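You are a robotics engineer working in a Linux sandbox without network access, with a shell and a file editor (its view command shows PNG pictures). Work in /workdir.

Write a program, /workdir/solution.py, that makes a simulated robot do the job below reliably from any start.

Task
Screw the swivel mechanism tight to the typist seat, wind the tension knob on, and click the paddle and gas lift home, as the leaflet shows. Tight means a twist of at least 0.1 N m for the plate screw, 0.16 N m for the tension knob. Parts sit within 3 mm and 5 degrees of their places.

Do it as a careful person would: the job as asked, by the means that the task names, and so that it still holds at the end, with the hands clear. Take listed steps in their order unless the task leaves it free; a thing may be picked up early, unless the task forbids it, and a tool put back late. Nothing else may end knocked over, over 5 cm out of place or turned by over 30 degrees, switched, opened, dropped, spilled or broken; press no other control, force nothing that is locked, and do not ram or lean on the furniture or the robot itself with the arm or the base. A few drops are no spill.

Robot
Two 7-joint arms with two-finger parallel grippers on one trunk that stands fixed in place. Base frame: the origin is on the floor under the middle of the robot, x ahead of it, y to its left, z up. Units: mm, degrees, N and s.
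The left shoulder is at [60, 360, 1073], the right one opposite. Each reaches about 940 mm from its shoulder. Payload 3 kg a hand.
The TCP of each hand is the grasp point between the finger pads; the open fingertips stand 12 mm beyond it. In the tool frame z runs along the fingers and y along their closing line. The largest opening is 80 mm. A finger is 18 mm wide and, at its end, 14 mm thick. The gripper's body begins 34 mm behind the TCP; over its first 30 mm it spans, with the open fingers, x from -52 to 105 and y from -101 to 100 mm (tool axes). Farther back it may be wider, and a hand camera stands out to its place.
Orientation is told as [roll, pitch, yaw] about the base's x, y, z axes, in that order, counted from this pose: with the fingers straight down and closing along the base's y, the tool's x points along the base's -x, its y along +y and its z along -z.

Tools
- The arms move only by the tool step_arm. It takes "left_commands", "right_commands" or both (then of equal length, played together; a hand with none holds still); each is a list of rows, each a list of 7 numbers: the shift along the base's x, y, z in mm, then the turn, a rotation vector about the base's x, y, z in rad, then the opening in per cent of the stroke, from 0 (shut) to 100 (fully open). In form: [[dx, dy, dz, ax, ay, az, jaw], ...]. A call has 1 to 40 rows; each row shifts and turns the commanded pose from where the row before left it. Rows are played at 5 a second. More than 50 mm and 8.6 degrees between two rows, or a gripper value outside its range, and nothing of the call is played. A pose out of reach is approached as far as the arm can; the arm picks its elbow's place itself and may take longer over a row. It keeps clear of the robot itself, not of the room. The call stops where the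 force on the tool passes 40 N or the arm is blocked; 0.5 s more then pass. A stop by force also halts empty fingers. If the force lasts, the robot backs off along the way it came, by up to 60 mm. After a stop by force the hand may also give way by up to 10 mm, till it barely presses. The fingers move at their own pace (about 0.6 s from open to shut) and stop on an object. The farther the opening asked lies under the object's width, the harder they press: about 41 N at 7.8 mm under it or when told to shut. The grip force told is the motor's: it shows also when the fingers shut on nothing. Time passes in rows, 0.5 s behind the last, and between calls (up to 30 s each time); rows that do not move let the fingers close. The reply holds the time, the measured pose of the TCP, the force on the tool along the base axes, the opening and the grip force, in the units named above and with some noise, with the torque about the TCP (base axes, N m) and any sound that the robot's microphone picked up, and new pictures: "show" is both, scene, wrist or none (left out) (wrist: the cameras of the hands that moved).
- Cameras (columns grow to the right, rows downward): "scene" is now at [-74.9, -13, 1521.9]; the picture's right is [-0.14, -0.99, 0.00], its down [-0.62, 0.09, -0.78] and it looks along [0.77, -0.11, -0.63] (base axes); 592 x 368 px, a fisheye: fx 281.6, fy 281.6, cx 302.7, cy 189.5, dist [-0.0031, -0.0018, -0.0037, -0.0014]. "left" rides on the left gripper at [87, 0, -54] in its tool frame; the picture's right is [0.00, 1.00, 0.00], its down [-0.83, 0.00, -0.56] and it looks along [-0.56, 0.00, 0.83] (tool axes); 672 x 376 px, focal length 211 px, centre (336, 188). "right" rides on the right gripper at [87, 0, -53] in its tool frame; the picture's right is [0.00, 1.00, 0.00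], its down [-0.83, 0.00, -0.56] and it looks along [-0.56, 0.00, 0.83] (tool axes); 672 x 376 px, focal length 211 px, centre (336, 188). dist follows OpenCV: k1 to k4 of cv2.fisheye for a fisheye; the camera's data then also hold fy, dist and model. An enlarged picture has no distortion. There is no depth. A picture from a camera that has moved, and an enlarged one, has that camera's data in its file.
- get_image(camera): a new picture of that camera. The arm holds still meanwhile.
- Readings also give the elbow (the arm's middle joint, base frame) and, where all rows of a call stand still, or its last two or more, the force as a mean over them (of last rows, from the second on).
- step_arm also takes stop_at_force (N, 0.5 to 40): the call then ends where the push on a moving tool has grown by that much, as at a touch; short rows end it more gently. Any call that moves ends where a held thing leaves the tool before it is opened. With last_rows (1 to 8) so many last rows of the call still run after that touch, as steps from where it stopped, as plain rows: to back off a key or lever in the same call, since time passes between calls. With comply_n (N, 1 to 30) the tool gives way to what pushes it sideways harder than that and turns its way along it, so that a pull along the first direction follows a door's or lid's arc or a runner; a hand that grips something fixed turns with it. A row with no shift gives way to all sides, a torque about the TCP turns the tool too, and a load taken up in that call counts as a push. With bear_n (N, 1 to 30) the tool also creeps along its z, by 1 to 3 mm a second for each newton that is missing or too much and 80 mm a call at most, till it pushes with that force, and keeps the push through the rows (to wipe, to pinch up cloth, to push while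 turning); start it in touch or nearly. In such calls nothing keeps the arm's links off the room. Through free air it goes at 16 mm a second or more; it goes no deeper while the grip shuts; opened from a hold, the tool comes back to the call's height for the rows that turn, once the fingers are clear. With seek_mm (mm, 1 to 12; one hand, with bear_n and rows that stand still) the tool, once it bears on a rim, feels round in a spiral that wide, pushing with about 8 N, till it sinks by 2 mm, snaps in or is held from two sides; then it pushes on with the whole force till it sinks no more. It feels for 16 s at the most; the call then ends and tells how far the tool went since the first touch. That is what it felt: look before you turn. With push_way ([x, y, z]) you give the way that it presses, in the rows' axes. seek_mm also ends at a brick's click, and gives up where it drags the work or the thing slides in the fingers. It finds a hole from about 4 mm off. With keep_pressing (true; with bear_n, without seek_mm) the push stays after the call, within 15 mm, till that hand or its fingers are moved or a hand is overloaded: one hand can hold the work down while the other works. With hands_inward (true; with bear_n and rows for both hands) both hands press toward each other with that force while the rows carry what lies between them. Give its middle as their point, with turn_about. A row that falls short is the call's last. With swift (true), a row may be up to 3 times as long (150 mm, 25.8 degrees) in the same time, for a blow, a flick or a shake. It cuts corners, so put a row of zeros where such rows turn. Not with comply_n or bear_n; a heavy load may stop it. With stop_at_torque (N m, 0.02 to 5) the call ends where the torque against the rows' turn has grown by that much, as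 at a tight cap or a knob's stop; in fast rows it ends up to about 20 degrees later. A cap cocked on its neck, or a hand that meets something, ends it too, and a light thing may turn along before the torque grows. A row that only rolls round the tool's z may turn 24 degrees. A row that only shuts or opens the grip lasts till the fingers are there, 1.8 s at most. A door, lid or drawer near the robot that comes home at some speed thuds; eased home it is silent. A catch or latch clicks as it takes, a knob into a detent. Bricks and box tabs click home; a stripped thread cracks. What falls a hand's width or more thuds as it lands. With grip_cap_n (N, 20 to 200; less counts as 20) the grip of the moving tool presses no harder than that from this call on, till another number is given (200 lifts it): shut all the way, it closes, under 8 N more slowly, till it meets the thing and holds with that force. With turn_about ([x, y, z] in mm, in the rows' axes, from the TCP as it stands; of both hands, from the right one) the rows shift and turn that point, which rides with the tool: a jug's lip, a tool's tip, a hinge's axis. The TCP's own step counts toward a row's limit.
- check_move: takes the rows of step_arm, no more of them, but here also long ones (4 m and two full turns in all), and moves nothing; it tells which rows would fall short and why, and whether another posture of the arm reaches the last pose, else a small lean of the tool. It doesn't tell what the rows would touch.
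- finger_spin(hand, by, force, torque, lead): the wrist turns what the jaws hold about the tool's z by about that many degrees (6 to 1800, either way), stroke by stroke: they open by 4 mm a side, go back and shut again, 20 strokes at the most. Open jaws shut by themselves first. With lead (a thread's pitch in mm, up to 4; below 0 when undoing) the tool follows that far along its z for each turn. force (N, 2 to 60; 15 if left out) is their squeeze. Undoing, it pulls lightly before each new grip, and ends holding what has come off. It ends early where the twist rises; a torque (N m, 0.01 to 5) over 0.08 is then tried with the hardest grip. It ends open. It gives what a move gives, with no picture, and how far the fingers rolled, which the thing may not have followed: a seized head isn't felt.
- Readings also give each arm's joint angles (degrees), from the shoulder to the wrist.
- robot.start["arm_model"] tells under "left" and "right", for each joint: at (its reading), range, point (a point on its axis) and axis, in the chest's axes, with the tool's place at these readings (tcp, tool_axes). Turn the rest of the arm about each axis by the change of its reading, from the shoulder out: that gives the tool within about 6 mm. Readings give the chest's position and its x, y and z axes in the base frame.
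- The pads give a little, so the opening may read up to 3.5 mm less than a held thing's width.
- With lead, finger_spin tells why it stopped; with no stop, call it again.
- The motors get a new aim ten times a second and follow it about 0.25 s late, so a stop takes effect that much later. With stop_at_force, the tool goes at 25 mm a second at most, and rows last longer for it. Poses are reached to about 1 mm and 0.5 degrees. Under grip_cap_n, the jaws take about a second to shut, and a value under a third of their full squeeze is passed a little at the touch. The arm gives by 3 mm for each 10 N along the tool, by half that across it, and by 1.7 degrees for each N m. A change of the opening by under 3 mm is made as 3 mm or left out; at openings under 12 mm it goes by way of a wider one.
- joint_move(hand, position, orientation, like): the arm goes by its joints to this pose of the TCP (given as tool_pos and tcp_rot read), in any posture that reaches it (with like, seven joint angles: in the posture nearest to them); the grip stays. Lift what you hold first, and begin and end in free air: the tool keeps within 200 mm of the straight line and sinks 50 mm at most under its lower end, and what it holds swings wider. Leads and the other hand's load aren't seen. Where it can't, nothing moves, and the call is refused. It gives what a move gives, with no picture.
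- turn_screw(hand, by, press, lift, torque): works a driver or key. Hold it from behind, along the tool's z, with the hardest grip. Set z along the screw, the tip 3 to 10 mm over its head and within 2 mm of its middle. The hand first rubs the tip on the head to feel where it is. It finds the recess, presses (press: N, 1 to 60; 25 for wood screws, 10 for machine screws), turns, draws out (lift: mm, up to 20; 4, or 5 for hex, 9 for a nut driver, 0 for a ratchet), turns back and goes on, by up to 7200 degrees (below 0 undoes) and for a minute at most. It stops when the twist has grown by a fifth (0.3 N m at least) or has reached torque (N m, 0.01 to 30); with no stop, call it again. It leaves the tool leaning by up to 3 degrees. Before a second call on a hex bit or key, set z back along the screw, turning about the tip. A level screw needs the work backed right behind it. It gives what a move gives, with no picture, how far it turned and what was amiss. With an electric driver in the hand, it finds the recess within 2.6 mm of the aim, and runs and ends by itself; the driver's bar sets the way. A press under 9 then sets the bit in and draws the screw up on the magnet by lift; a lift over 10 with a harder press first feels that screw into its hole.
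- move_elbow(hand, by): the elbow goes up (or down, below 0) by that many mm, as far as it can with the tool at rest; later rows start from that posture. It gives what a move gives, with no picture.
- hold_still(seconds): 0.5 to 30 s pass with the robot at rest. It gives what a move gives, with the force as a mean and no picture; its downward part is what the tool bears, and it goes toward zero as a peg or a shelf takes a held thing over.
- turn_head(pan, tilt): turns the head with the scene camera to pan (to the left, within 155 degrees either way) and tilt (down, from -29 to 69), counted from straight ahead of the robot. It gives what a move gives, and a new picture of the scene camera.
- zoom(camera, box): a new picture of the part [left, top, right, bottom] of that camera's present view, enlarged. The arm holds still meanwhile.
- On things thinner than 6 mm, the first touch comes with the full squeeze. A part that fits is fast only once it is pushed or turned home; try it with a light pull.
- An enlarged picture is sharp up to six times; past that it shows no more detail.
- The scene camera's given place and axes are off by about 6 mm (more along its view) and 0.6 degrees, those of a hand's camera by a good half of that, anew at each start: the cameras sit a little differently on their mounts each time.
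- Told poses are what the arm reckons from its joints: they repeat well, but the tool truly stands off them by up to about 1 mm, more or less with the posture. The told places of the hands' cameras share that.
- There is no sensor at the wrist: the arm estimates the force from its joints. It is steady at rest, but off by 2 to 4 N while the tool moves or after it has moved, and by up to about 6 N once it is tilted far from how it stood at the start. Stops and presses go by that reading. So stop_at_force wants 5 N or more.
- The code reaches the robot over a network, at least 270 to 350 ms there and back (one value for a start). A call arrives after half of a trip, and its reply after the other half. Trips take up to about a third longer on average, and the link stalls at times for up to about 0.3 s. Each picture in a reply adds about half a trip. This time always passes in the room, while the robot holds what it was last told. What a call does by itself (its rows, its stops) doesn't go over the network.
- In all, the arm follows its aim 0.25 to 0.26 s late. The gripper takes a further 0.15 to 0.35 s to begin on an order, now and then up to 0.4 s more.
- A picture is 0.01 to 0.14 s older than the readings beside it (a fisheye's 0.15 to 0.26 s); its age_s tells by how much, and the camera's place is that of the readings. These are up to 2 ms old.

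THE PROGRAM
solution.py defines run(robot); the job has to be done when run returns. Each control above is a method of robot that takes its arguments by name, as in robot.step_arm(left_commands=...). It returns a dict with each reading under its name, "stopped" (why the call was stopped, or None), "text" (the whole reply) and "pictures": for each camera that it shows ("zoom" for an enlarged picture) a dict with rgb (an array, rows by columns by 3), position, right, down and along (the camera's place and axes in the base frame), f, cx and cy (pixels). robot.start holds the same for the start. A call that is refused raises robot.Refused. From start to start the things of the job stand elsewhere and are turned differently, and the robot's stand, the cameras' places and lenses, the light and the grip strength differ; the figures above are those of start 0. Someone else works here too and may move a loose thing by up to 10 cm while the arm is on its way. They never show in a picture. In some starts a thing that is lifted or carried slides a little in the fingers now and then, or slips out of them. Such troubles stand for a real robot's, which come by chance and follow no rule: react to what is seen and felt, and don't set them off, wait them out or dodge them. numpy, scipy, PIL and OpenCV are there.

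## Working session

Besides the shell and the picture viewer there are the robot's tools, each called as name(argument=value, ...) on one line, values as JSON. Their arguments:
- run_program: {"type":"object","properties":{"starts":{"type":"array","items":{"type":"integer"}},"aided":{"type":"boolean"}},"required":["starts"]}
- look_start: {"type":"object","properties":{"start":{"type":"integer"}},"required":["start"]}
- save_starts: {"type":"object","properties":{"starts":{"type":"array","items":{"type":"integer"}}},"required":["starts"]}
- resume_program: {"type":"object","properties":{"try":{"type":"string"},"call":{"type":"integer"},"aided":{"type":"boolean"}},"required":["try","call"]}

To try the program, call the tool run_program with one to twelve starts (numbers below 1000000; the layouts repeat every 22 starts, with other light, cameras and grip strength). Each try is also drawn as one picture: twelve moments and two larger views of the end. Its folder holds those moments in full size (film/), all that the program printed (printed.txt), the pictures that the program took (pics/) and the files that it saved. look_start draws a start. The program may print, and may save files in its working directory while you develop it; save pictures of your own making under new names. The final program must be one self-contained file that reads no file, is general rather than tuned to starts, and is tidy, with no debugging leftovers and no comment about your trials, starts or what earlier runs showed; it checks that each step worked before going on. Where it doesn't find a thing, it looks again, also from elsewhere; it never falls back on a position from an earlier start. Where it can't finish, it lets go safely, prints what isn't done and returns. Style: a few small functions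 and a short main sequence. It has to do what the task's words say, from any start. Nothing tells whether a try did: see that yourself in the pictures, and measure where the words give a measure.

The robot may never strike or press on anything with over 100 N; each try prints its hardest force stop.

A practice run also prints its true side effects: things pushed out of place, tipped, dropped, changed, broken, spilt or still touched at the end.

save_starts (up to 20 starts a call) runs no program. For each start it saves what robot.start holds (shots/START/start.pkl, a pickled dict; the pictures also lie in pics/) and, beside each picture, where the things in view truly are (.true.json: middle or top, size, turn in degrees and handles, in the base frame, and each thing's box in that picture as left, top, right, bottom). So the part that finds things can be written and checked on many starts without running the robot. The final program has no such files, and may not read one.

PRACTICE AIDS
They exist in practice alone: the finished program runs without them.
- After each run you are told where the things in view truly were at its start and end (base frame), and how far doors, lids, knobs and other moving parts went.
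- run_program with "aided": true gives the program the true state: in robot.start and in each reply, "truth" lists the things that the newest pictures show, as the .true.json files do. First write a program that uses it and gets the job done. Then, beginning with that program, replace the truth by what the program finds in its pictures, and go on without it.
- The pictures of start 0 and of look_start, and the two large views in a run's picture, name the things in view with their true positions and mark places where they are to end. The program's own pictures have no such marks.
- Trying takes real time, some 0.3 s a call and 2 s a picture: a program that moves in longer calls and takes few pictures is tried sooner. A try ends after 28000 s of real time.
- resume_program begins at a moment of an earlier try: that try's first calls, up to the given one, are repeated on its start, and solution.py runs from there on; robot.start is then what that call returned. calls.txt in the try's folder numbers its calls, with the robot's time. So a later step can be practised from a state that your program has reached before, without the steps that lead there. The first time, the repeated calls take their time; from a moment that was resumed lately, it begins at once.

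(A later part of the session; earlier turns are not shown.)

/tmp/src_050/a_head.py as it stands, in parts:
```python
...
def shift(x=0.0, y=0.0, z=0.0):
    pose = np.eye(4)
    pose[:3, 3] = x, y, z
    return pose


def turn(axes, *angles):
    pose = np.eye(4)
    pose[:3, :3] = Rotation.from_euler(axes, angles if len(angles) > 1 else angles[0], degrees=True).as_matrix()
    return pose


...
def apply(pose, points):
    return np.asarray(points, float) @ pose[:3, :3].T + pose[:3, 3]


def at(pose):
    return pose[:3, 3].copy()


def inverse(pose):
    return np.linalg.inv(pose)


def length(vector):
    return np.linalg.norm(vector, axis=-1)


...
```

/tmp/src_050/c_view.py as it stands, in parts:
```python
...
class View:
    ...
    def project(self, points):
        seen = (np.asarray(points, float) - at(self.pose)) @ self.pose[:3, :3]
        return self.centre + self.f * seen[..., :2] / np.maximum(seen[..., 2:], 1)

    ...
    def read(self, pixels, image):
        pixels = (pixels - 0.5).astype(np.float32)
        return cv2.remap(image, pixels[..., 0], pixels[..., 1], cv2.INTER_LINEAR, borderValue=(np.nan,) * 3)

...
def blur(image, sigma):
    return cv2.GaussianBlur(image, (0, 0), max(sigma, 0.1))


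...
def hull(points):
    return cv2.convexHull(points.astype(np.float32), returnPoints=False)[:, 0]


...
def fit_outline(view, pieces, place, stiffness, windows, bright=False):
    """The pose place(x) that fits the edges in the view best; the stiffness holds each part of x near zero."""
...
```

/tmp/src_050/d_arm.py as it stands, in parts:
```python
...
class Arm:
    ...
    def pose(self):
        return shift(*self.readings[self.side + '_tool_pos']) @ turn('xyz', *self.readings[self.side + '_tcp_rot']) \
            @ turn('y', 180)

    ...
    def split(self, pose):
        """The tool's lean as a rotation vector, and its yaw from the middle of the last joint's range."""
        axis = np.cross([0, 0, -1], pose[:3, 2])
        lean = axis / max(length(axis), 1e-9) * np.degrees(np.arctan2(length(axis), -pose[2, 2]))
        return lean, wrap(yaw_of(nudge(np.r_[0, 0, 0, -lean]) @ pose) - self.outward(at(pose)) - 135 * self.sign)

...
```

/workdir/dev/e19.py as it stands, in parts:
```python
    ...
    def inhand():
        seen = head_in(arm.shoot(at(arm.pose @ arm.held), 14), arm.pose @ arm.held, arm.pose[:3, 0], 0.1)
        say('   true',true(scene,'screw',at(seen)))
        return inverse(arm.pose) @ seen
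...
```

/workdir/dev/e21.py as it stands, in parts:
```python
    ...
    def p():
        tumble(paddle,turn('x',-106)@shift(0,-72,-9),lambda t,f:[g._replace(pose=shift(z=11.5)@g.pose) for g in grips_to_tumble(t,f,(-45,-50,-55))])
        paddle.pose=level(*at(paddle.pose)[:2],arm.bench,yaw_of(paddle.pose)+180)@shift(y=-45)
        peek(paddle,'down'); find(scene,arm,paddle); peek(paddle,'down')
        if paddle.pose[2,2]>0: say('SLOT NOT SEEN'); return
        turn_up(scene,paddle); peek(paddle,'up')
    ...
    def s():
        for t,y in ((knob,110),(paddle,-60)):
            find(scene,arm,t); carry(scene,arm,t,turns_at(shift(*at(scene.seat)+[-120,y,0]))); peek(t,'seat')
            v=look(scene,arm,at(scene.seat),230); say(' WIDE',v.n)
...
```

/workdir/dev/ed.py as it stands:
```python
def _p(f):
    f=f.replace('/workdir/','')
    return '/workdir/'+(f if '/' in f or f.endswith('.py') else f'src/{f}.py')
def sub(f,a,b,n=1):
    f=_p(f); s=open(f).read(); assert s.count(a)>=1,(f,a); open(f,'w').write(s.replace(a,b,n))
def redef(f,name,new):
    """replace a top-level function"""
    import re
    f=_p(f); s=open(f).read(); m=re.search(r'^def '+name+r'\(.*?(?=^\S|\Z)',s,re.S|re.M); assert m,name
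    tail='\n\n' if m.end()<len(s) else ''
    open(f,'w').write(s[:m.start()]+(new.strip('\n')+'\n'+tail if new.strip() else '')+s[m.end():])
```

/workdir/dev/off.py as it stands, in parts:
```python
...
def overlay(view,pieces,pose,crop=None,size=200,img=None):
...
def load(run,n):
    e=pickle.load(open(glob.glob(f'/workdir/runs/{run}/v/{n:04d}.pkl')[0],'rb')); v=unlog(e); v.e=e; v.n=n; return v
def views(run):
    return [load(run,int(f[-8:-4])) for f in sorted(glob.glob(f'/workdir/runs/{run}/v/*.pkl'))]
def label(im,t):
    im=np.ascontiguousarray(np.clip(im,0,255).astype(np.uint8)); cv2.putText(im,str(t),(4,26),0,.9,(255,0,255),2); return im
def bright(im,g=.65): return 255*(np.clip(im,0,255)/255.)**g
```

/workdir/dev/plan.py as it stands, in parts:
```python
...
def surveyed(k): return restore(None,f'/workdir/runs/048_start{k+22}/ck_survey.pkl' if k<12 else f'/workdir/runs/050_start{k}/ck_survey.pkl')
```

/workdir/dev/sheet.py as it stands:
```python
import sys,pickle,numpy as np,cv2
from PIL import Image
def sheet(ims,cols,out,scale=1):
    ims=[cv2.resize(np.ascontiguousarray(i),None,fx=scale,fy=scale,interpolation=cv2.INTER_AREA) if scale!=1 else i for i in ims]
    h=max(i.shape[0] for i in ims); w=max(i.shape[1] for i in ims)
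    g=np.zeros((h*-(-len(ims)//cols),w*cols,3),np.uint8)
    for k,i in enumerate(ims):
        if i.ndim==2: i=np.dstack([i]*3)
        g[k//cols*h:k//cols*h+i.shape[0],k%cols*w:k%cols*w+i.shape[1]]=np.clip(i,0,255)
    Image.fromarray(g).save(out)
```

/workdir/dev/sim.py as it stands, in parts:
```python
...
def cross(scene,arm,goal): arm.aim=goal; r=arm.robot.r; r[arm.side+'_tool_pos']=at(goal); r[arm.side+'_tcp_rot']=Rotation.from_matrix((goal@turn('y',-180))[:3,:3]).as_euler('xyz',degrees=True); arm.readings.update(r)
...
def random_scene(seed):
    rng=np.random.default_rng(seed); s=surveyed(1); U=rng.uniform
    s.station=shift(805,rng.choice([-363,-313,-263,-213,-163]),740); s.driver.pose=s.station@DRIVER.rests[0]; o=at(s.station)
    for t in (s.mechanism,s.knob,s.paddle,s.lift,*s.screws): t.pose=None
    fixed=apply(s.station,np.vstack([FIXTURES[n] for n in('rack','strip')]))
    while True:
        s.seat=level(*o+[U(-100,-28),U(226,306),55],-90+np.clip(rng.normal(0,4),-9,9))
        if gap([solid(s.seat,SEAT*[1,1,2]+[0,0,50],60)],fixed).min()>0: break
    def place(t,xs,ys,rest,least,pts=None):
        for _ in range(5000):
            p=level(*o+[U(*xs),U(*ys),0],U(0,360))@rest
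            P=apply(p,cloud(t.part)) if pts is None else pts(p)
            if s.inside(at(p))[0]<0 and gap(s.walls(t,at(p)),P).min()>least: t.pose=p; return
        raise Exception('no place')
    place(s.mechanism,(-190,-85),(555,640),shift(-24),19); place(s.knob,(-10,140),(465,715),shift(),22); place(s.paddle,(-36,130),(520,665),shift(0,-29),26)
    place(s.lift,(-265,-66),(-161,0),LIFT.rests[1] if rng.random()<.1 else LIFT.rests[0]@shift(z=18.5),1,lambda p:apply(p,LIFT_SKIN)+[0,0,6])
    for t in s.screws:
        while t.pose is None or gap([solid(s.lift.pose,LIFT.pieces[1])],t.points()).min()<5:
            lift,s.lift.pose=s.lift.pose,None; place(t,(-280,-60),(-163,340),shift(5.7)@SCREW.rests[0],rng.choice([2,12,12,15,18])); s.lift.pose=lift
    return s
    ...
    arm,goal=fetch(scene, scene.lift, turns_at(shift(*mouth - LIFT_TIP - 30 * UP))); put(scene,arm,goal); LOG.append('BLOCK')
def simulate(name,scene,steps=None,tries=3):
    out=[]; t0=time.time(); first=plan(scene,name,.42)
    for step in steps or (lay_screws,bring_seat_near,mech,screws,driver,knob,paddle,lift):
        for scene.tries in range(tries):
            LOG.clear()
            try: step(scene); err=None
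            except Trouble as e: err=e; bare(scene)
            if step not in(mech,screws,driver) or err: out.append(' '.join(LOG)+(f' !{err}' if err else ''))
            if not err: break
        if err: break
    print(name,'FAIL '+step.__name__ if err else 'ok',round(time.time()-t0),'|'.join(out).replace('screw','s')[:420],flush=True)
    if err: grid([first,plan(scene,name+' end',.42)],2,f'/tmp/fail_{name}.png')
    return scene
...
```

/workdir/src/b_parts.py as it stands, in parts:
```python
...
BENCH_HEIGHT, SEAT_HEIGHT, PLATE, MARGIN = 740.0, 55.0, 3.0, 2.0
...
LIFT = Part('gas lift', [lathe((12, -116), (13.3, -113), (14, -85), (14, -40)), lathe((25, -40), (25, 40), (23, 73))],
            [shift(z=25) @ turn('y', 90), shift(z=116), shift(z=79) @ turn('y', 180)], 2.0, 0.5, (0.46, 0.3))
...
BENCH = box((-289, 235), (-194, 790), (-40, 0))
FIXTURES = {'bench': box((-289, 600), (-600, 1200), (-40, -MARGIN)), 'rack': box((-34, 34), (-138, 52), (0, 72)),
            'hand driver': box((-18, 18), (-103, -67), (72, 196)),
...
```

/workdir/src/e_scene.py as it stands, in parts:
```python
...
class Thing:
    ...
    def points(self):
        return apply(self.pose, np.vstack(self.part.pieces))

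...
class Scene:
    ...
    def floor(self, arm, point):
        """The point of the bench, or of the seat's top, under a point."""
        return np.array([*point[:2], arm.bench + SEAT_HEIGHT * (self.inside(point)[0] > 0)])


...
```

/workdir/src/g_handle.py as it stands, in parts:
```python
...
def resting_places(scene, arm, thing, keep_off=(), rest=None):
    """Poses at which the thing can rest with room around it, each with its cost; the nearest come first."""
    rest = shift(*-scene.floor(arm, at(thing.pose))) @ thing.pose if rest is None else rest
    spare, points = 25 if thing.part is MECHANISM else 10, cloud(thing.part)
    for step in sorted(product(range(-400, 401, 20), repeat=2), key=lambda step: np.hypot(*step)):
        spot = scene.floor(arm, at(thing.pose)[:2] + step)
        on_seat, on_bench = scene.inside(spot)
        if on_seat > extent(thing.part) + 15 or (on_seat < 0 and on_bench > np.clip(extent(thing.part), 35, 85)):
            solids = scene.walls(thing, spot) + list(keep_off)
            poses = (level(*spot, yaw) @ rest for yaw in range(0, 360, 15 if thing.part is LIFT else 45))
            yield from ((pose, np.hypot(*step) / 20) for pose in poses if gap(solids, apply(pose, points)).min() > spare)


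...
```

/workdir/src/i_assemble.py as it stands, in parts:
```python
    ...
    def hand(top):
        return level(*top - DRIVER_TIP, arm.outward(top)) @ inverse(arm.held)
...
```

```bash
cd /workdir; cat > /tmp/e.py <<'E'
exec(open('/workdir/dev/ed.py').read())
sub('b_parts',"(-40, -MARGIN))","(-40, -MARGIN - 1))")
sub('dev/sim.py',"rng=np.random.default_rng(seed); s=surveyed(1); U=rng.uniform","rng=np.random.default_rng(seed); s=surveyed(1); U=rng.uniform; s.left.bench=s.right.bench=740")
sub('dev/sim.py',"def simulate(name,scene,steps=None,tries=3)","def simulate(name,scene,steps=None,tries=2)")
E
python3 /tmp/e.py
(OMP_NUM_THREADS=1 timeout 500 python3 dev/sim.py r1 r2 r3 r4 r5 r6 r7 r8 r9 r10 > /tmp/s1.txt &  OMP_NUM_THREADS=1 timeout 500 python3 dev/sim.py r11 r12 r13 r14 r15 r16 r17 r18 r19 r20 > /tmp/s2.txt; wait); cat /tmp/s1.txt /tmp/s2.txt | cut -c1-300
```

```text
r1 ok 14 r:s(29) r:s(22) r:s(6) r:s(38)|seat[-118    0]|l:knob(8) l:knob(0)|l:paddle(2)|r:lift(0)
r2 ok 20 r:s(27) r:s(22) l:s(11) drag gas lift True r:s(36)|seat[-71   0] seat[  0 -46]|l:knob(0)|l:paddle(7)|r:lift(0)
r3 ok 22 r:s(3) r:lift(0) r:s(11) r:s(6) r:s(11)|seat[-67   0] r:lift(0) seat[  0 -45]|l:knob(0)|l:paddle(2)|r:lift(0)
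r4 ok 13 r:s(7) r:s(1) r:s(32) r:s(32)|seat[-87   0] seat[  0 -21]|l:knob(18) l:knob(0)|l:paddle(21) l:paddle(10)|r:lift(9)
r5 ok 18 r:s(11) r:s(29) r:s(22) l:mechanism(-15) seat[ 0 30] r:s(4)|seat[-108    0] seat[  0 -14]|l:knob(8) l:knob(0)|l:paddle(10)|r:lift(0)
r6 ok 12 r:s(24) r:s(37) r:s(26) r:s(34)|seat[-75   0]|l:knob(0)|l:paddle(14) l:paddle(2)|r:lift(0)
r7 ok 21 r:s(2) r:s(24) r:s(0) r:lift(0) BLOCK r:s(0)|seat[-115    0] seat[  0 -43]|l:knob(18) l:knob(0)|l:paddle(7)|r:lift(0)
r8 ok 14 r:s(19) r:s(9) r:s(30) r:s(8)|seat[-121    0]|l:knob(8) l:knob(0)|l:paddle(10) l:paddle(7)|r:lift(7)
r9 ok 50 r:s(0) r:s(31) r:s(0) drag s False r:lift(5) BLOCK drag s False r:lift(8) drag s True r:s(16)|seat[-71   0]|drag knob True l:knob(12) l:knob(0)|l:paddle(7)|r:lift(8)
r10 ok 21 r:s(28) r:s(5) r:s(36) r:s(19)|seat[-65   0]|l:knob(12) l:knob(0)|l:paddle(14) l:paddle(7)|drag gas lift True r:lift(2)
r11 ok 6 r:s(8) r:s(36) r:s(14) r:s(5)|seat[-86   0]|l:knob(0)|l:paddle(7)|r:lift(0)
r12 ok 21 r:s(4) r:s(9) r:s(19) r:lift(3) BLOCK r:lift(8) r:s(14)|seat[-118    0]|l:knob(0)|l:paddle(2)|r:lift(8)
r13 ok 6 r:s(13) r:s(6) r:s(34) r:s(12)|seat[-112    0] seat[  0 -46]|l:knob(0)|l:paddle(7)|r:lift(0)
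r14 ok 33 r:s(4) r:s(0) r:s(31) r:lift(5) BLOCK r:lift(0) r:s(2)|r:lift(0) seat[-76   0]|l:knob(12) l:knob(0)|l:paddle(7)|r:lift(0)
r15 ok 9 r:s(0) r:s(18) r:s(1) r:s(1)|seat[-109    0]|l:knob(0)|l:paddle(21) l:paddle(7)|r:lift(5)
r16 ok 37 r:s(15) r:s(6) r:s(30) drag gas lift True r:lift(5) BLOCK r:lift(8) r:s(9)|seat[-81   0]|l:knob(18) l:knob(0)|l:paddle(2) l:paddle(2)|r:lift(8)
r17 ok 17 r:s(40) r:s(15) r:s(0) r:s(43)|seat[-62   0]|l:knob(8) l:knob(0)|l:paddle(2) l:paddle(2)|r:lift(5)
r18 ok 11 r:s(18) r:s(2) r:s(1) r:s(0)|seat[-102    0]|l:knob(8) l:knob(0)|l:paddle(25) l:paddle(10)|r:lift(0)
r19 ok 30 r:s(1) r:s(4) r:s(38) r:lift(8) BLOCK r:lift(0) r:s(6)|seat[-117    0]|l:knob(8) l:knob(0)|drag paddle True l:paddle(14) l:paddle(2)|r:lift(0)
r20 ok 29 r:s(40) r:s(0) r:s(26) r:s(0) r:lift(0) r:s(0)|seat[-83   0]|drag knob True l:knob(12) l:knob(0)|l:paddle(10)|r:lift(0)
```

```bash
cd /workdir; cat dev/y2.py dev/y3.py; sed -n 1,60p dev/off.py
```

```text
exec(open('/workdir/dev/off.py').read())
ims=[]
for v in views('050_start16'):
    if v.n>530 and 'check_hold' in v.e['by']:
        hand,held=v.e['tcp'],v.e['held']
        def place(x): return hand @ shift(z=x[2]) @ turn('y', x[0]) @ held @ shift(z=x[1])
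        seen = fit_outline(v, LIFT.pieces, place, [0.02, 0.1, 0.1], (6, 6, 3, 3, 1.5, 1))
        d=inverse(hand@held)@seen
        print(v.n,at(d),np.degrees(d[:2,2]),'tip shift',apply(seen,LIFT_TIP)-apply(hand@held,LIFT_TIP),'grip',at(inverse(held)))
        ims.append(label(overlay(v,LIFT.pieces,seen),v.n))
for v in views('050_start16'):
    if v.n in(598,603,609,642): ims.append(label(bright(v.rgb),v.n))
sheet(ims,3,'/workdir/my/a.png',0.7)
exec(open('/workdir/dev/fake.py').read())
scene=restore(None,'/workdir/runs/050_start16/ck_fit_paddle.pkl'); arm=scene.right
ims=[]
for n in (533,561,598,603,609,642):
    v=load('050_start16',n); near=v.e['point']
    F=matches(scene,arm,v,scene.lift,near,15+extent(LIFT)/4)
    p=refined(v,LIFT,F[0][1]); print(n,[(round(float(s),2),at(q)[:2].round().tolist(),round(yaw_of(q))) for s,q in F[:3]],at(p),yaw_of(p))
    ims.append(label(overlay(v,LIFT.pieces,p,140,400),n))
sheet(ims,3,'/workdir/my/a.png',1)
# offline helpers: loads the sources
import sys,glob,pickle; sys.path.insert(0,'/workdir/dev')
for f in sorted(glob.glob('/workdir/src/*.py')): exec(compile(open(f).read(),f,'exec'))
from sheet import sheet
np.set_printoptions(precision=2, suppress=True, linewidth=200)
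def unlog(e):
    v=View.__new__(View); v.rgb=e['rgb'].astype(np.float32); v.f=e['f']; v.centre=e['centre']; v.told=e['told']; v.pose=e['pose']; return v
def overlay(view,pieces,pose,crop=None,size=200,img=None):
    im=(view.rgb if img is None else np.dstack([img]*3) if img.ndim==2 else img).clip(0,255).astype(np.uint8)
    u=view.project(apply(pose,outline(view,pieces,pose,3)[0]))
    if crop:
        c=view.project(at(pose)); s=size/(2*crop*view.f/length(at(pose)-at(view.pose)))
        im=cv2.warpAffine(im,np.array([[s,0,size/2-s*(c[0]-.5)],[0,s,size/2-s*(c[1]-.5)]]),(size,size),flags=cv2.INTER_CUBIC); u=(u-c)*s+size/2+.5
    else: im=im.copy()
    for p in u: cv2.circle(im,(int(p[0]),int(p[1])),0,(255,0,255),-1)
    return im
def load(run,n):
    e=pickle.load(open(glob.glob(f'/workdir/runs/{run}/v/{n:04d}.pkl')[0],'rb')); v=unlog(e); v.e=e; v.n=n; return v
def views(run):
    return [load(run,int(f[-8:-4])) for f in sorted(glob.glob(f'/workdir/runs/{run}/v/*.pkl'))]
def label(im,t):
    im=np.ascontiguousarray(np.clip(im,0,255).astype(np.uint8)); cv2.putText(im,str(t),(4,26),0,.9,(255,0,255),2); return im
def bright(im,g=.65): return 255*(np.clip(im,0,255)/255.)**g
```

```bash
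cd /workdir; cat > /tmp/e.py <<'E'
exec(open('/workdir/dev/ed.py').read())
sub('g_handle',"rest = shift(*-scene.floor(arm, at(thing.pose))) @ thing.pose if rest is None else rest","rest = shift(*-at(thing.pose)[:2], -thing.points()[:, 2].min()) @ thing.pose if rest is None else rest")
E
python3 /tmp/e.py; cat > /tmp/q.py <<'E'
exec(open('/workdir/dev/off.py').read())
L=[]
for run in sorted(glob.glob('/workdir/runs/0[45]*')):
    for f in sorted(glob.glob(run+'/v/*.pkl')):
        e=pickle.load(open(f,'rb'))
        if e.get('half')==400 and e.get('held') is not None: L.append((run.split('/')[-1],int(f[-8:-4])))
print(L); pickle.dump(L,open('/workdir/dev/inhand.pkl','wb'))
ims=[]
for r,n in L:
    v=load(r,n); ims.append(label(bright(overlay(v,LIFT.pieces,v.e['tcp']@v.e['held'])),f'{r[1:3]}/{r[9:]} {n}'))
sheet(ims,5,'/workdir/my/a.png',0.48)
E
python3 /tmp/q.py
```

```text
[('049_start27', 53), ('049_start27', 55), ('049_start27', 71), ('049_start27', 73), ('049_start27', 87), ('049_start27', 89), ('049_start27', 106), ('049_start27', 108), ('050_start16', 542), ('050_start16', 570), ('050_start16', 618), ('050_start16', 652), ('050_start16', 687), ('050_start17', 548), ('050_start19', 592), ('051_start18', 122), ('051_start18', 139), ('051_start18', 160), ('051_start18', 179), ('051_start18', 197), ('051_start21', 133), ('051_start21', 159), ('051_start21', 180), ('051_start21', 200)]
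```

View /workdir/my/a.png

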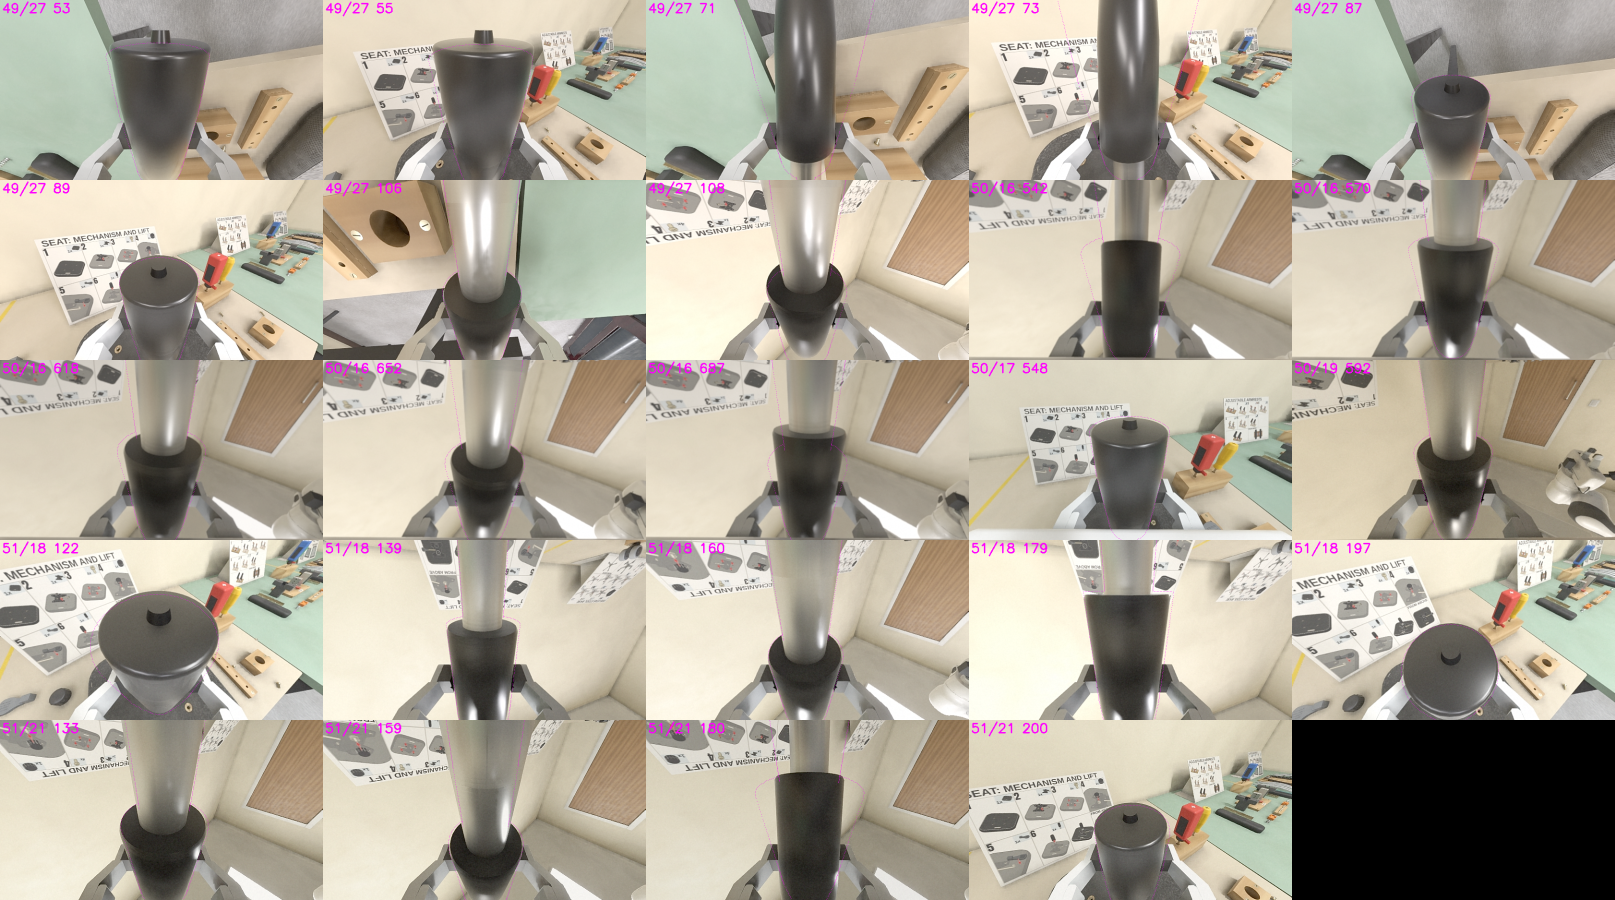

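```bash
cd /workdir; cat >> src/c_view.py <<'E'


def darkest(view, poses):
    """Of some poses of the gas lift, the one at which its black body covers the most dark in the view."""
    light = (40 * view.light()[::2, ::2]).astype(np.uint8)
    dark = np.clip((cv2.threshold(light, 0, 1, cv2.THRESH_OTSU)[0] - light.astype(np.float32)) / 10, -1, 1)

    def covered(pose):
        mask, rod_in_front = np.zeros_like(light), (at(view.pose) - at(pose)) @ pose[:3, 2] < -40
        for value in (1, 0)[:1 + rod_in_front]:
            flat = view.project(apply(pose, LIFT.pieces[value])) / 2
            cv2.fillConvexPoly(mask, flat[hull(flat)].astype(np.int32), value)
        return dark[mask > 0].sum()
    return max(poses, key=covered)
E
cat > /tmp/q.py <<'E'
exec(open('/workdir/dev/off.py').read())
import time
L=pickle.load(open('/workdir/dev/inhand.pkl','rb'))
ims=[]
for r,n in L:
    v=load(r,n); hand,held=v.e['tcp'],v.e['held']; t=time.time()
    def place(x, held=held): return hand @ shift(z=x[2]) @ turn('y', x[0]) @ held @ shift(z=x[1])
    rough=darkest(v,map(place,product(range(-36,37,3),range(-15,16,3),(-6,-3,0,3,6))))
    seen=fit_outline(v,LIFT.pieces,lambda x:place(x,inverse(hand)@rough),[0.02,0.1,0.1],(3,3,1.5,1))
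    old=fit_outline(v,LIFT.pieces,place,[0.02,0.1,0.1],(6,6,3,3,1.5,1))
    f=lambda p:(round(float(np.degrees(np.arcsin(np.cross((hand@held)[:3,2],p[:3,2])@hand[:3,1]))),1),at(inverse(hand@held)@p).round().tolist())
    T=[x for x in (v.e['truth'] or []) if 'lift' in x['name']]
    tl=lambda p:round(float(np.degrees(np.arccos(p[2,2]))),1)
    print(r,n,'rough',f(rough),'fit',f(seen),'old',f(old)[0],'tilt',tl(seen),T and (T[0]['tilt'],(apply(seen,[0,0,-18.5])-T[0]['centre']).round(1).tolist()),round(time.time()-t,1))
    ims.append(label(bright(overlay(v,LIFT.pieces,seen)),f'{r[1:3]}/{r[9:]} {n}'))
sheet(ims,5,'/workdir/my/a.png',0.48)
E
python3 /tmp/q.py
```

```text
049_start27 53 rough (3.0, [6.0, 0.0, 3.0]) fit (-2.1, [2.0, 0.0, 3.0]) old -2.0 tilt 91.9 (91, [-0.7, -0.0, -0.6]) 0.2
049_start27 55 rough (-9.0, [-6.0, -0.0, 0.0]) fit (-7.2, [-4.0, -0.0, -3.0]) old 5.5 tilt 7.5 (2, [-6.8, 3.8, -5.8]) 0.2
049_start27 71 rough (-30.0, [20.0, 0.0, 5.0]) fit (-31.6, [19.0, -0.0, 6.0]) old 9.3 tilt 121.8 (120, [0.6, -0.0, -0.3]) 0.2
049_start27 73 rough (-36.0, [12.0, -0.0, 0.0]) fit (-28.2, [11.0, -0.0, -4.0]) old 13.1 tilt 28.2 (30, [-6.7, 3.9, -11.9]) 0.2
049_start27 87 rough (12.0, [11.0, -0.0, 1.0]) fit (10.8, [9.0, -0.0, -0.0]) old -1.6 tilt 79.1 (91, [-0.3, 0.2, -11.1]) 0.2
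049_start27 89 rough (-9.0, [-9.0, 0.0, 3.0]) fit (3.0, [4.0, 0.0, 1.0]) old 3.1 tilt 3.0 (3, [0.4, 0.1, 0.2]) 0.2
049_start27 106 rough (-15.0, [-6.0, 0.0, 0.0]) fit (-0.8, [-0.0, 0.0, 1.0]) old 1.4 tilt 89.1 (91, [-0.6, 0.3, -1.1]) 0.3
049_start27 108 rough (3.0, [6.0, 0.0, -6.0]) fit (4.0, [10.0, -0.0, -1.0]) old 8.5 tilt 4.1 (6, [2.5, 3.1, 3.1]) 0.4
050_start16 542 rough (-30.0, [16.0, -0.0, 9.0]) fit (-26.8, [12.0, -0.0, 6.0]) old 2.0 tilt 26.8 [] 0.6
050_start16 570 rough (-9.0, [10.0, -0.0, 4.0]) fit (-4.9, [4.0, -0.0, 1.0]) old -5.0 tilt 4.9 [] 0.3
050_start16 618 rough (-6.0, [7.0, 1.0, 6.0]) fit (-2.1, [2.0, 0.0, 4.0]) old 0.7 tilt 2.0 [] 0.3
050_start16 652 rough (-3.0, [6.0, 1.0, 0.0]) fit (-11.2, [6.0, 1.0, 4.0]) old 6.7 tilt 11.2 [] 0.3
050_start16 687 rough (-15.0, [11.0, 1.0, -11.0]) fit (-12.7, [9.0, 1.0, -14.0]) old -6.1 tilt 12.5 [] 0.3
050_start17 548 rough (-9.0, [-7.0, 0.0, 0.0]) fit (-1.2, [-1.0, 0.0, -1.0]) old -1.2 tilt 1.7 [] 0.2
050_start19 592 rough (0.0, [3.0, -1.0, 0.0]) fit (0.9, [2.0, -1.0, 2.0]) old 0.3 tilt 0.9 [] 0.3
051_start18 122 rough (-12.0, [-7.0, -2.0, 4.0]) fit (-9.2, [-5.0, -2.0, 3.0]) old -0.3 tilt 9.3 (2, [-8.7, 4.1, 2.8]) 0.2
051_start18 139 rough (0.0, [3.0, 1.0, 2.0]) fit (3.0, [2.0, 1.0, 4.0]) old 3.0 tilt 3.2 (1, [0.4, -0.2, 0.4]) 0.3
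051_start18 160 rough (0.0, [3.0, 1.0, 0.0]) fit (1.1, [-1.0, -0.0, 1.0]) old 1.1 tilt 1.1 (1, [-1.5, -0.5, 0.4]) 0.3
051_start18 179 rough (0.0, [6.0, -0.0, 1.0]) fit (-1.1, [3.0, -0.0, 2.0]) old 3.2 tilt 0.7 (1, [2.2, 0.6, -0.2]) 0.3
051_start18 197 rough (15.0, [11.0, 0.0, 5.0]) fit (18.7, [17.0, 0.0, 6.0]) old 3.7 tilt 18.7 (2, [16.9, -10.3, 7.1]) 0.2
051_start21 133 rough (0.0, [3.0, 0.0, 0.0]) fit (0.2, [2.0, 0.0, 2.0]) old 0.3 tilt 0.3 (1, [2.0, 2.1, 1.8]) 0.3
051_start21 159 rough (9.0, [8.0, 0.0, 3.0]) fit (6.9, [4.0, -0.0, 2.0]) old 6.9 tilt 6.9 (6, [1.0, -0.1, 1.6]) 0.3
051_start21 180 rough (-24.0, [14.0, -0.0, 2.0]) fit (-24.3, [11.0, 0.0, 2.0]) old 5.8 tilt 23.9 (24, [1.3, 0.4, 0.4]) 1.3
051_start21 200 rough (27.0, [15.0, -0.0, 11.0]) fit (23.6, [11.0, -0.0, 10.0]) old 2.9 tilt 23.2 (1, [15.6, -7.6, 12.2]) 0.2
```

```bash
cd /workdir; cat > /tmp/q.py <<'E'
exec(open('/workdir/dev/off.py').read())
import time
from scipy.optimize import minimize
def scorer(view,sigma,soft):
    light=view.light()
    if soft:
        t=cv2.threshold((40*light).astype(np.uint8),0,1,cv2.THRESH_OTSU)[0]/40
        light=np.clip(light,t-soft,t+soft)
    dark=blur(light,sigma)-light
    def covered(pose):
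        mask, rod_in_front = np.zeros(dark.shape,np.uint8), (at(view.pose) - at(pose)) @ pose[:3, 2] < -40
        for value in (1, 0)[:1 + rod_in_front]:
            flat = view.project(apply(pose, LIFT.pieces[value]))-.5
            cv2.fillConvexPoly(mask, (16*flat[hull(flat)]).astype(np.int32), value,shift=4)
        return cv2.mean(dark,mask)[0]*cv2.countNonZero(mask)
    return covered
L=pickle.load(open('/workdir/dev/inhand.pkl','rb'))
for r,n in L:
    v=load(r,n); hand,held=v.e['tcp'],v.e['held']; t=time.time()
    def place(x, held=held): return hand @ shift(z=x[2]) @ turn('y', x[0]) @ held @ shift(z=x[1])
    T=[x for x in (v.e['truth'] or []) if 'lift' in x['name']]
    tl=lambda p:round(float(np.degrees(np.arccos(p[2,2]))))
    out=[]
    for sigma,soft in ((6,0),(6,.4),(12,.4)):
        c=scorer(v,sigma,soft); x=np.array(max(product(range(-36,37,3),range(-15,16,3),(-6,-3,0,3,6)),key=lambda x:c(place(x))),float)
        c=scorer(v,sigma/2,soft); x=max((x+d for d in product(range(-4,5),range(-3,4),range(-3,4))),key=lambda x:c(place(x)))
        p=place(x); q=fit_outline(v,LIFT.pieces,lambda x:place(x,inverse(hand)@p),[0.02,0.1,0.1],(1.5,1))
        e=lambda p:T and round(float(length(apply(p,[0,0,-18.5])-T[0]['centre'])),1)
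        out.append(f'{x.astype(int)} {tl(p)} {e(p)} > {tl(q)} {e(q)}'.ljust(36))
    print(r[1:3],r[9:],str(n).ljust(3),T and T[0]['tilt'],'\t',*out,round(time.time()-t,1))
E
python3 /tmp/q.py
```

```text
49 27 53  91 	 [3 6 7] 87 7.6 > 87 6.8              [3 6 7] 87 7.6 > 87 6.8              [3 6 7] 87 7.6 > 87 6.8              1.2
49 27 55  2 	 [1 3 7] 1 5.9 > 0 4.0                [1 1 7] 1 6.3 > 2 6.1                [-13   1  -9] 13 14.4 > 14 15.9      1.1
49 27 71  120 	 [-29   4   7] 119 7.2 > 122 0.7      [-28   4   7] 118 7.0 > 122 0.6      [-28   4   7] 118 7.0 > 122 0.6      1.1
49 27 73  30 	 [-28   6   7] 28 5.6 > 31 0.4        [-29   7   6] 29 4.7 > 31 0.4        [-29   7   6] 29 4.7 > 31 0.4        1.1
49 27 87  91 	 [ 0 -2  4] 90 3.5 > 91 0.9           [ 3 -2  5] 87 6.5 > 87 3.9           [ 7 -3  8] 83 12.7 > 82 12.0         0.9
49 27 89  3 	 [ 7 -1  7] 7 7.6 > 8 6.6             [ 5 -1  6] 5 5.1 > 7 5.4             [ 7 -1  7] 7 7.6 > 8 6.6             0.9
49 27 106 91 	 [8 2 6] 98 5.0 > 99 5.5              [5 2 3] 95 3.0 > 93 3.1              [7 2 5] 97 4.4 > 97 4.6              1.1
49 27 108 6 	 [ 3 -1  9] 3 4.7 > 4 5.0             [ 9 -4  8] 9 0.5 > 9 2.2             [ 8 -4  8] 8 0.7 > 8 1.7             1.2
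50 16 542 [] 	 [-25   5   8] 25 [] > 26 []          [-28   6   9] 28 [] > 30 []          [-28   6   9] 28 [] > 30 []          1.1
50 16 570 [] 	 [-8  1  5] 8 [] > 8 []               [-7  2  8] 7 [] > 7 []               [-7  2  8] 7 [] > 7 []               1.1
50 16 618 [] 	 [-4  5  4] 4 [] > 5 []               [-5  5  4] 5 [] > 5 []               [-4  5  5] 4 [] > 5 []               1.2
50 16 652 [] 	 [-2  6  9] 2 [] > 2 []               [-4  6  9] 4 [] > 5 []               [-4  6  9] 4 [] > 5 []               1.1
50 16 687 [] 	 [-11 -13   7] 11 [] > 13 []          [-11 -13   7] 11 [] > 13 []          [-11 -13   7] 11 [] > 13 []          1.1
50 17 548 [] 	 [ 2 -2  3] 2 [] > 2 []               [ 5 -3  6] 5 [] > 5 []               [ 5 -3  6] 5 [] > 5 []               1.0
50 19 592 [] 	 [2 3 4] 2 [] > 2 []                  [0 3 3] 0 [] > 1 []                  [0 3 3] 0 [] > 1 []                  1.2
51 18 122 2 	 [1 0 6] 1 5.5 > 2 6.1                [1 0 6] 1 5.5 > 2 6.1                [1 0 6] 1 5.5 > 2 6.1                1.0
51 18 139 1 	 [1 5 5] 1 3.5 > 2 2.1                [1 5 5] 1 3.5 > 2 2.1                [1 5 5] 1 3.5 > 2 2.1                1.1
51 18 160 1 	 [2 2 3] 2 2.6 > 1 1.2                [2 2 3] 2 2.6 > 1 1.2                [2 2 3] 2 2.6 > 1 1.2                1.2
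51 18 179 1 	 [-1  3  4] 1 3.1 > 1 2.3             [-1  3  4] 1 3.1 > 1 2.3             [-1  3  4] 1 3.1 > 1 2.3             1.2
51 18 197 2 	 [4 0 4] 4 4.6 > 4 4.1                [4 0 4] 4 4.6 > 4 4.1                [4 0 4] 4 4.6 > 4 4.1                1.0
51 21 133 1 	 [3 3 5] 3 5.9 > 2 5.6                [2 3 4] 2 5.3 > 2 5.3                [2 1 3] 2 3.5 > 0 2.9                1.2
51 21 159 6 	 [11  4  7] 11 5.7 > 10 4.9           [7 3 4] 7 3.1 > 6 2.1                [8 3 5] 8 3.7 > 8 4.2                1.2
51 21 180 24 	 [-20  -1   3] 20 2.3 > 24 1.5        [-25   0   3] 25 5.7 > 24 1.5        [-22   0   5] 22 5.3 > 23 1.4        1.1
51 21 200 1 	 [ 5 -2  8] 5 11.3 > 5 10.8           [-2 -1  5] 2 2.7 > 1 2.0             [-2 -1  5] 2 2.7 > 1 2.0             0.9
```

```bash
cd /workdir; cat > /tmp/q.py <<'E'
exec(open('/workdir/dev/off.py').read())
import time
def scorer(view,sigma,soft,k):
    light=view.light()
    if soft:
        t=cv2.threshold((40*light).astype(np.uint8),0,1,cv2.THRESH_OTSU)[0]/40
        light=np.clip(light,t-soft,t+soft)
    dark=blur(light,sigma)-light; P=[LIFT.pieces[0],LIFT.pieces[1]*[k,k,1]]
    def covered(pose):
        mask, rod_in_front = np.zeros(dark.shape,np.uint8), (at(view.pose) - at(pose)) @ pose[:3, 2] < -40
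        for value in (1, 0)[:1 + rod_in_front]:
            flat = view.project(apply(pose, P[value]))-.5
            cv2.fillConvexPoly(mask, (16*flat[hull(flat)]).astype(np.int32), value,shift=4)
        return cv2.mean(dark,mask)[0]*cv2.countNonZero(mask)
    return covered
L=pickle.load(open('/workdir/dev/inhand.pkl','rb')); ims=[]
for r,n in L:
    v=load(r,n); hand,held=v.e['tcp'],v.e['held']; t=time.time()
    def place(x, held=held): return hand @ shift(z=x[2]) @ turn('y', x[0]) @ held @ shift(z=x[1])
    T=[x for x in (v.e['truth'] or []) if 'lift' in x['name']]
    tl=lambda p:round(float(np.degrees(np.arccos(p[2,2]))))
    out=[]
    for sigma,soft,k,W in ((5,0,.94,(3,1.5,1)),(5,.5,.94,(3,1.5,1)),(5,.5,.94,(2,2,1,1))):
        c=scorer(v,sigma,soft,k); x=np.array(max(product(range(-36,37,2),range(-16,17,2),(-4,-2,0,2,4)),key=lambda x:c(place(x))),float)
        p=place(x); q=fit_outline(v,LIFT.pieces,lambda x:place(x,inverse(hand)@p),[0.02,0.1,0.1],W)
        e=lambda p:T and round(float(length(apply(p,[0,0,-18.5])-T[0]['centre'])),1)
        out.append(f'{x.astype(int)} {tl(p)} {e(p)} > {tl(q)} {e(q)}'.ljust(36))
    print(r[1:3],r[9:],str(n).ljust(3),T and T[0]['tilt'],'\t',*out,round(time.time()-t,1))
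    if (r[1:3],n) in (('49',53),('49',55),('49',108),('51',122),('51',133),('51',139)): ims.append(label(bright(overlay(v,LIFT.pieces,q)),n))
sheet(ims,3,'/workdir/my/a.png',0.8)
E
python3 /tmp/q.py
```

```text
49 27 53  91 	 [4 6 4] 86 5.2 > 90 4.4              [4 6 4] 86 5.2 > 90 4.4              [4 6 4] 86 5.2 > 87 4.5              1.8
49 27 55  2 	 [2 4 4] 2 3.2 > 0 0.9                [2 2 4] 2 3.4 > 1 1.0                [2 2 4] 2 3.4 > 1 1.0                1.7
49 27 71  120 	 [-28  12   0] 118 1.0 > 118 0.3      [-28  12   0] 118 1.0 > 118 0.3      [-28  12   0] 118 1.0 > 118 0.4      1.9
49 27 73  30 	 [-26   8   4] 26 3.1 > 29 2.0        [-28  10   2] 28 1.7 > 29 1.9        [-28  10   2] 28 1.7 > 29 1.9        1.9
49 27 87  91 	 [2 0 2] 88 2.4 > 91 0.9              [6 0 4] 84 7.3 > 88 2.9              [6 0 4] 84 7.3 > 87 4.0              1.6
49 27 89  3 	 [8 2 4] 8 5.2 > 6 4.0                [8 2 4] 8 5.2 > 6 4.0                [8 2 4] 8 5.2 > 8 5.0                1.5
49 27 106 91 	 [6 0 4] 96 3.3 > 91 0.6              [4 0 2] 94 2.0 > 91 0.6              [4 0 2] 94 2.0 > 91 0.7              1.9
49 27 108 6 	 [ 6 -6  4] 6 3.5 > 8 2.7             [ 6 -6  4] 6 3.5 > 8 2.7             [ 6 -6  4] 6 3.5 > 8 2.8             2.0
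50 16 542 [] 	 [-22   2   2] 22 [] > 27 []          [-26   4   4] 26 [] > 27 []          [-26   4   4] 26 [] > 27 []          1.9
50 16 570 [] 	 [-8  0  2] 8 [] > 5 []               [-8  0  2] 8 [] > 5 []               [-8  0  2] 8 [] > 5 []               1.9
50 16 618 [] 	 [-4  2  0] 4 [] > 1 []               [-6  4  2] 6 [] > 2 []               [-6  4  2] 6 [] > 3 []               1.9
50 16 652 [] 	 [-2  2  4] 2 [] > 3 []               [-4  2  4] 4 [] > 6 []               [-4  2  4] 4 [] > 6 []               1.9
50 16 687 [] 	 [-10 -16   2] 10 [] > 7 []           [-12 -14   4] 12 [] > 13 []          [-12 -14   4] 12 [] > 13 []          1.8
50 17 548 [] 	 [ 6 -2  4] 6 [] > 2 []               [ 6 -2  4] 6 [] > 2 []               [ 6 -2  4] 6 [] > 5 []               1.6
50 19 592 [] 	 [0 2 2] 0 [] > 1 []                  [0 2 2] 0 [] > 1 []                  [0 2 2] 0 [] > 1 []                  1.9
51 18 122 2 	 [4 2 4] 4 4.6 > 3 4.0                [0 2 4] 0 2.8 > 2 0.8                [0 2 4] 0 2.8 > 2 0.7                1.7
51 18 139 1 	 [-2  2 -2] 2 2.1 > 1 2.3             [0 2 0] 0 1.6 > 1 2.4                [0 2 0] 0 1.6 > 1 2.4                1.8
51 18 160 1 	 [0 0 0] 0 1.1 > 1 1.7                [0 0 0] 0 1.1 > 1 1.7                [0 0 0] 0 1.1 > 1 1.1                1.8
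51 18 179 1 	 [0 2 2] 1 0.7 > 4 3.2                [0 2 2] 1 0.7 > 4 3.2                [0 2 2] 1 0.7 > 1 2.4                1.9
51 18 197 2 	 [2 2 2] 2 2.0 > 1 0.5                [2 2 2] 2 2.0 > 1 0.5                [2 2 2] 2 2.0 > 1 0.5                1.6
51 21 133 1 	 [ 2 -2 -2] 2 2.7 > 3 0.9             [ 4 -2  0] 4 2.1 > 3 0.4             [ 4 -2  0] 4 2.1 > 2 1.4             2.3
51 21 159 6 	 [2 0 0] 2 1.9 > 6 1.9                [6 0 2] 6 1.2 > 7 1.9                [6 0 2] 6 1.2 > 7 1.9                1.8
51 21 180 24 	 [-20  -2   0] 20 2.1 > 24 1.4        [-20  -2   0] 20 2.1 > 24 1.4        [-20  -2   0] 20 2.1 > 24 1.4        1.9
51 21 200 1 	 [8 2 4] 8 9.6 > 5 7.3                [0 2 2] 1 2.8 > 2 3.3                [0 2 2] 1 2.8 > 2 3.6                1.5
```

View /workdir/my/a.png

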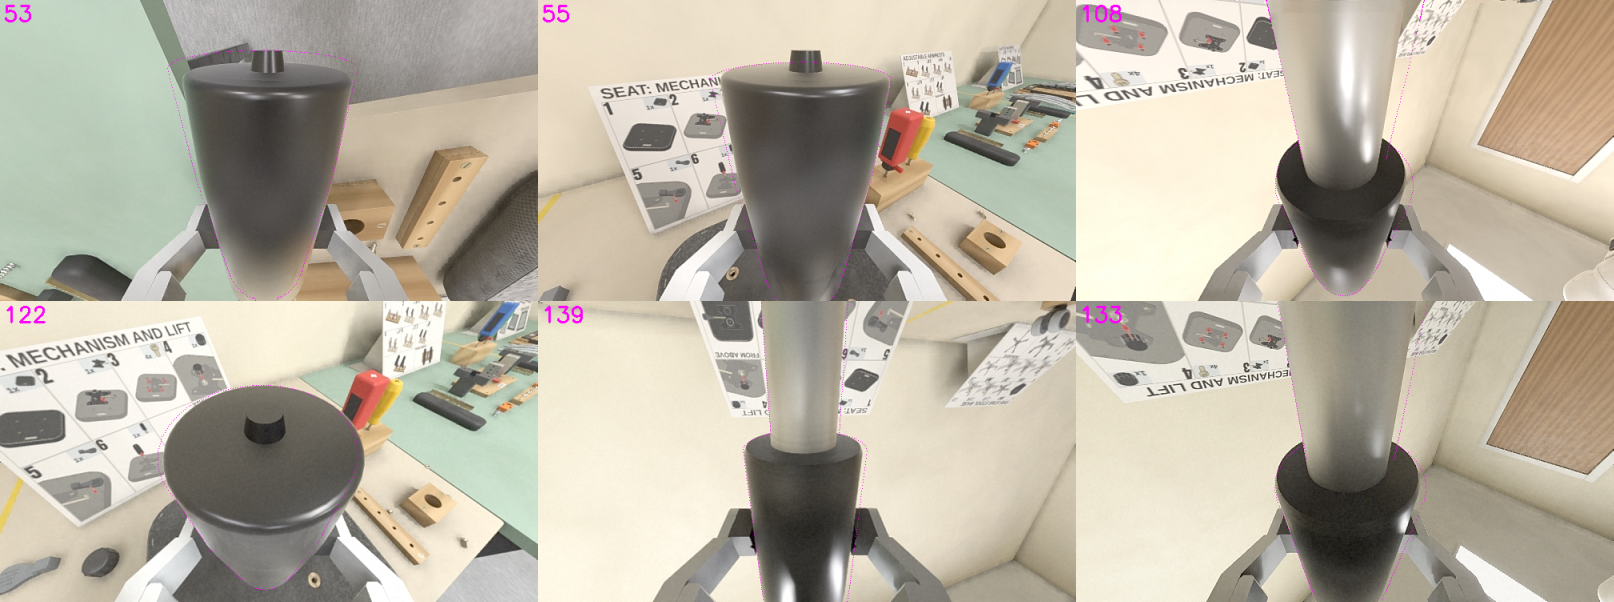

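```bash
cd /workdir; grep -o '"name": "short gas lift"[^}]*' shots/0/*.true.json shots/0/pics/*.true.json 2>/dev/null | head -1 | cut -c1-300; cat dev/elib.py | head -30; cat > /tmp/q.py <<'E'
exec(open('/workdir/dev/off.py').read())
ims=[]
for r in ('050_start17','050_start19','050_start16','050_start12','050_start14'):
    S=pickle.load(open(f'/workdir/runs/{r}/ck_survey.pkl','rb')); pose=S['things'][3]['pose']
    V=[v for v in views(r) if v.n<S['n'] and length(v.e['point'][:2]-at(pose)[:2])<40 and 150<v.e['half']<200]
    v=V[-1]; zs=np.arange(-125,90,.25); ys=np.arange(-35,35,.25)
    side=np.cross(pose[:3,2],at(v.pose)-at(pose)); side/=length(side)
    G=at(pose)+zs[None,:,None]*pose[:3,2]+ys[:,None,None]*side
    im=np.nan_to_num(v.read(v.project(G),v.rgb)); im=np.ascontiguousarray(bright(im))
    for y in (-25,-14,14,25): im[int((y+35)*4),::6]=(255,0,255)
    for z in (-116,-40,40,73): im[::6,int((z+125)*4)]=(255,0,255)
    ims.append(label(im,r))
sheet(ims,2,'/workdir/my/a.png',0.9)
E
python3 /tmp/q.py
```

```text
shots/0/pics/000_left.true.json:"name": "short gas lift", "centre": [786.0, -383.0, 765.0], "size": [50.0, 50.0, 195.0], "yaw": 2.0, "tilt": 91, "foot_top_z": [731.0, 799.0], "box": [100, 243, 192, 267]
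def lite(robot,side):
    scene=Scene(robot)
    for arm in scene.arms: arm.move(shift(z=max(arm.home[2, 3] - arm.aim[2, 3], 0)) @ arm.aim, arm.home)
    overview(scene); arm=getattr(scene,side); calibrate(scene,arm)
    T=robot.start['truth']; scene.robot.turn_head(pan=0,tilt=42); T=T+scene.robot.truth
    def g(n): return [t for t in T if t['name']==n][0]
    c=lambda n:g(n)['centre'][:2]
    scene.station=shift(*c('electric cross screwdriver'),arm.bench); scene.driver.pose=scene.station@DRIVER.rests[0]
    scene.mechanism.pose=level(*c('swivel mechanism'),740,g('swivel mechanism')['yaw'])@shift(-24)
    scene.knob.pose=shift(*c('tension knob'),740)
    scene.paddle.pose=level(*c('lever paddle'),740,g('lever paddle')['yaw']-90)@shift(0,-29)
    return scene,arm
def safely(scene,f,*a):
    try: return f(*a)
    except Trouble as e:
        say('TROUBLE #',scene.robot.n,e,' < '.join(x.name for x in traceback.extract_tb(e.__traceback__)[::-1])); recover(scene)
```

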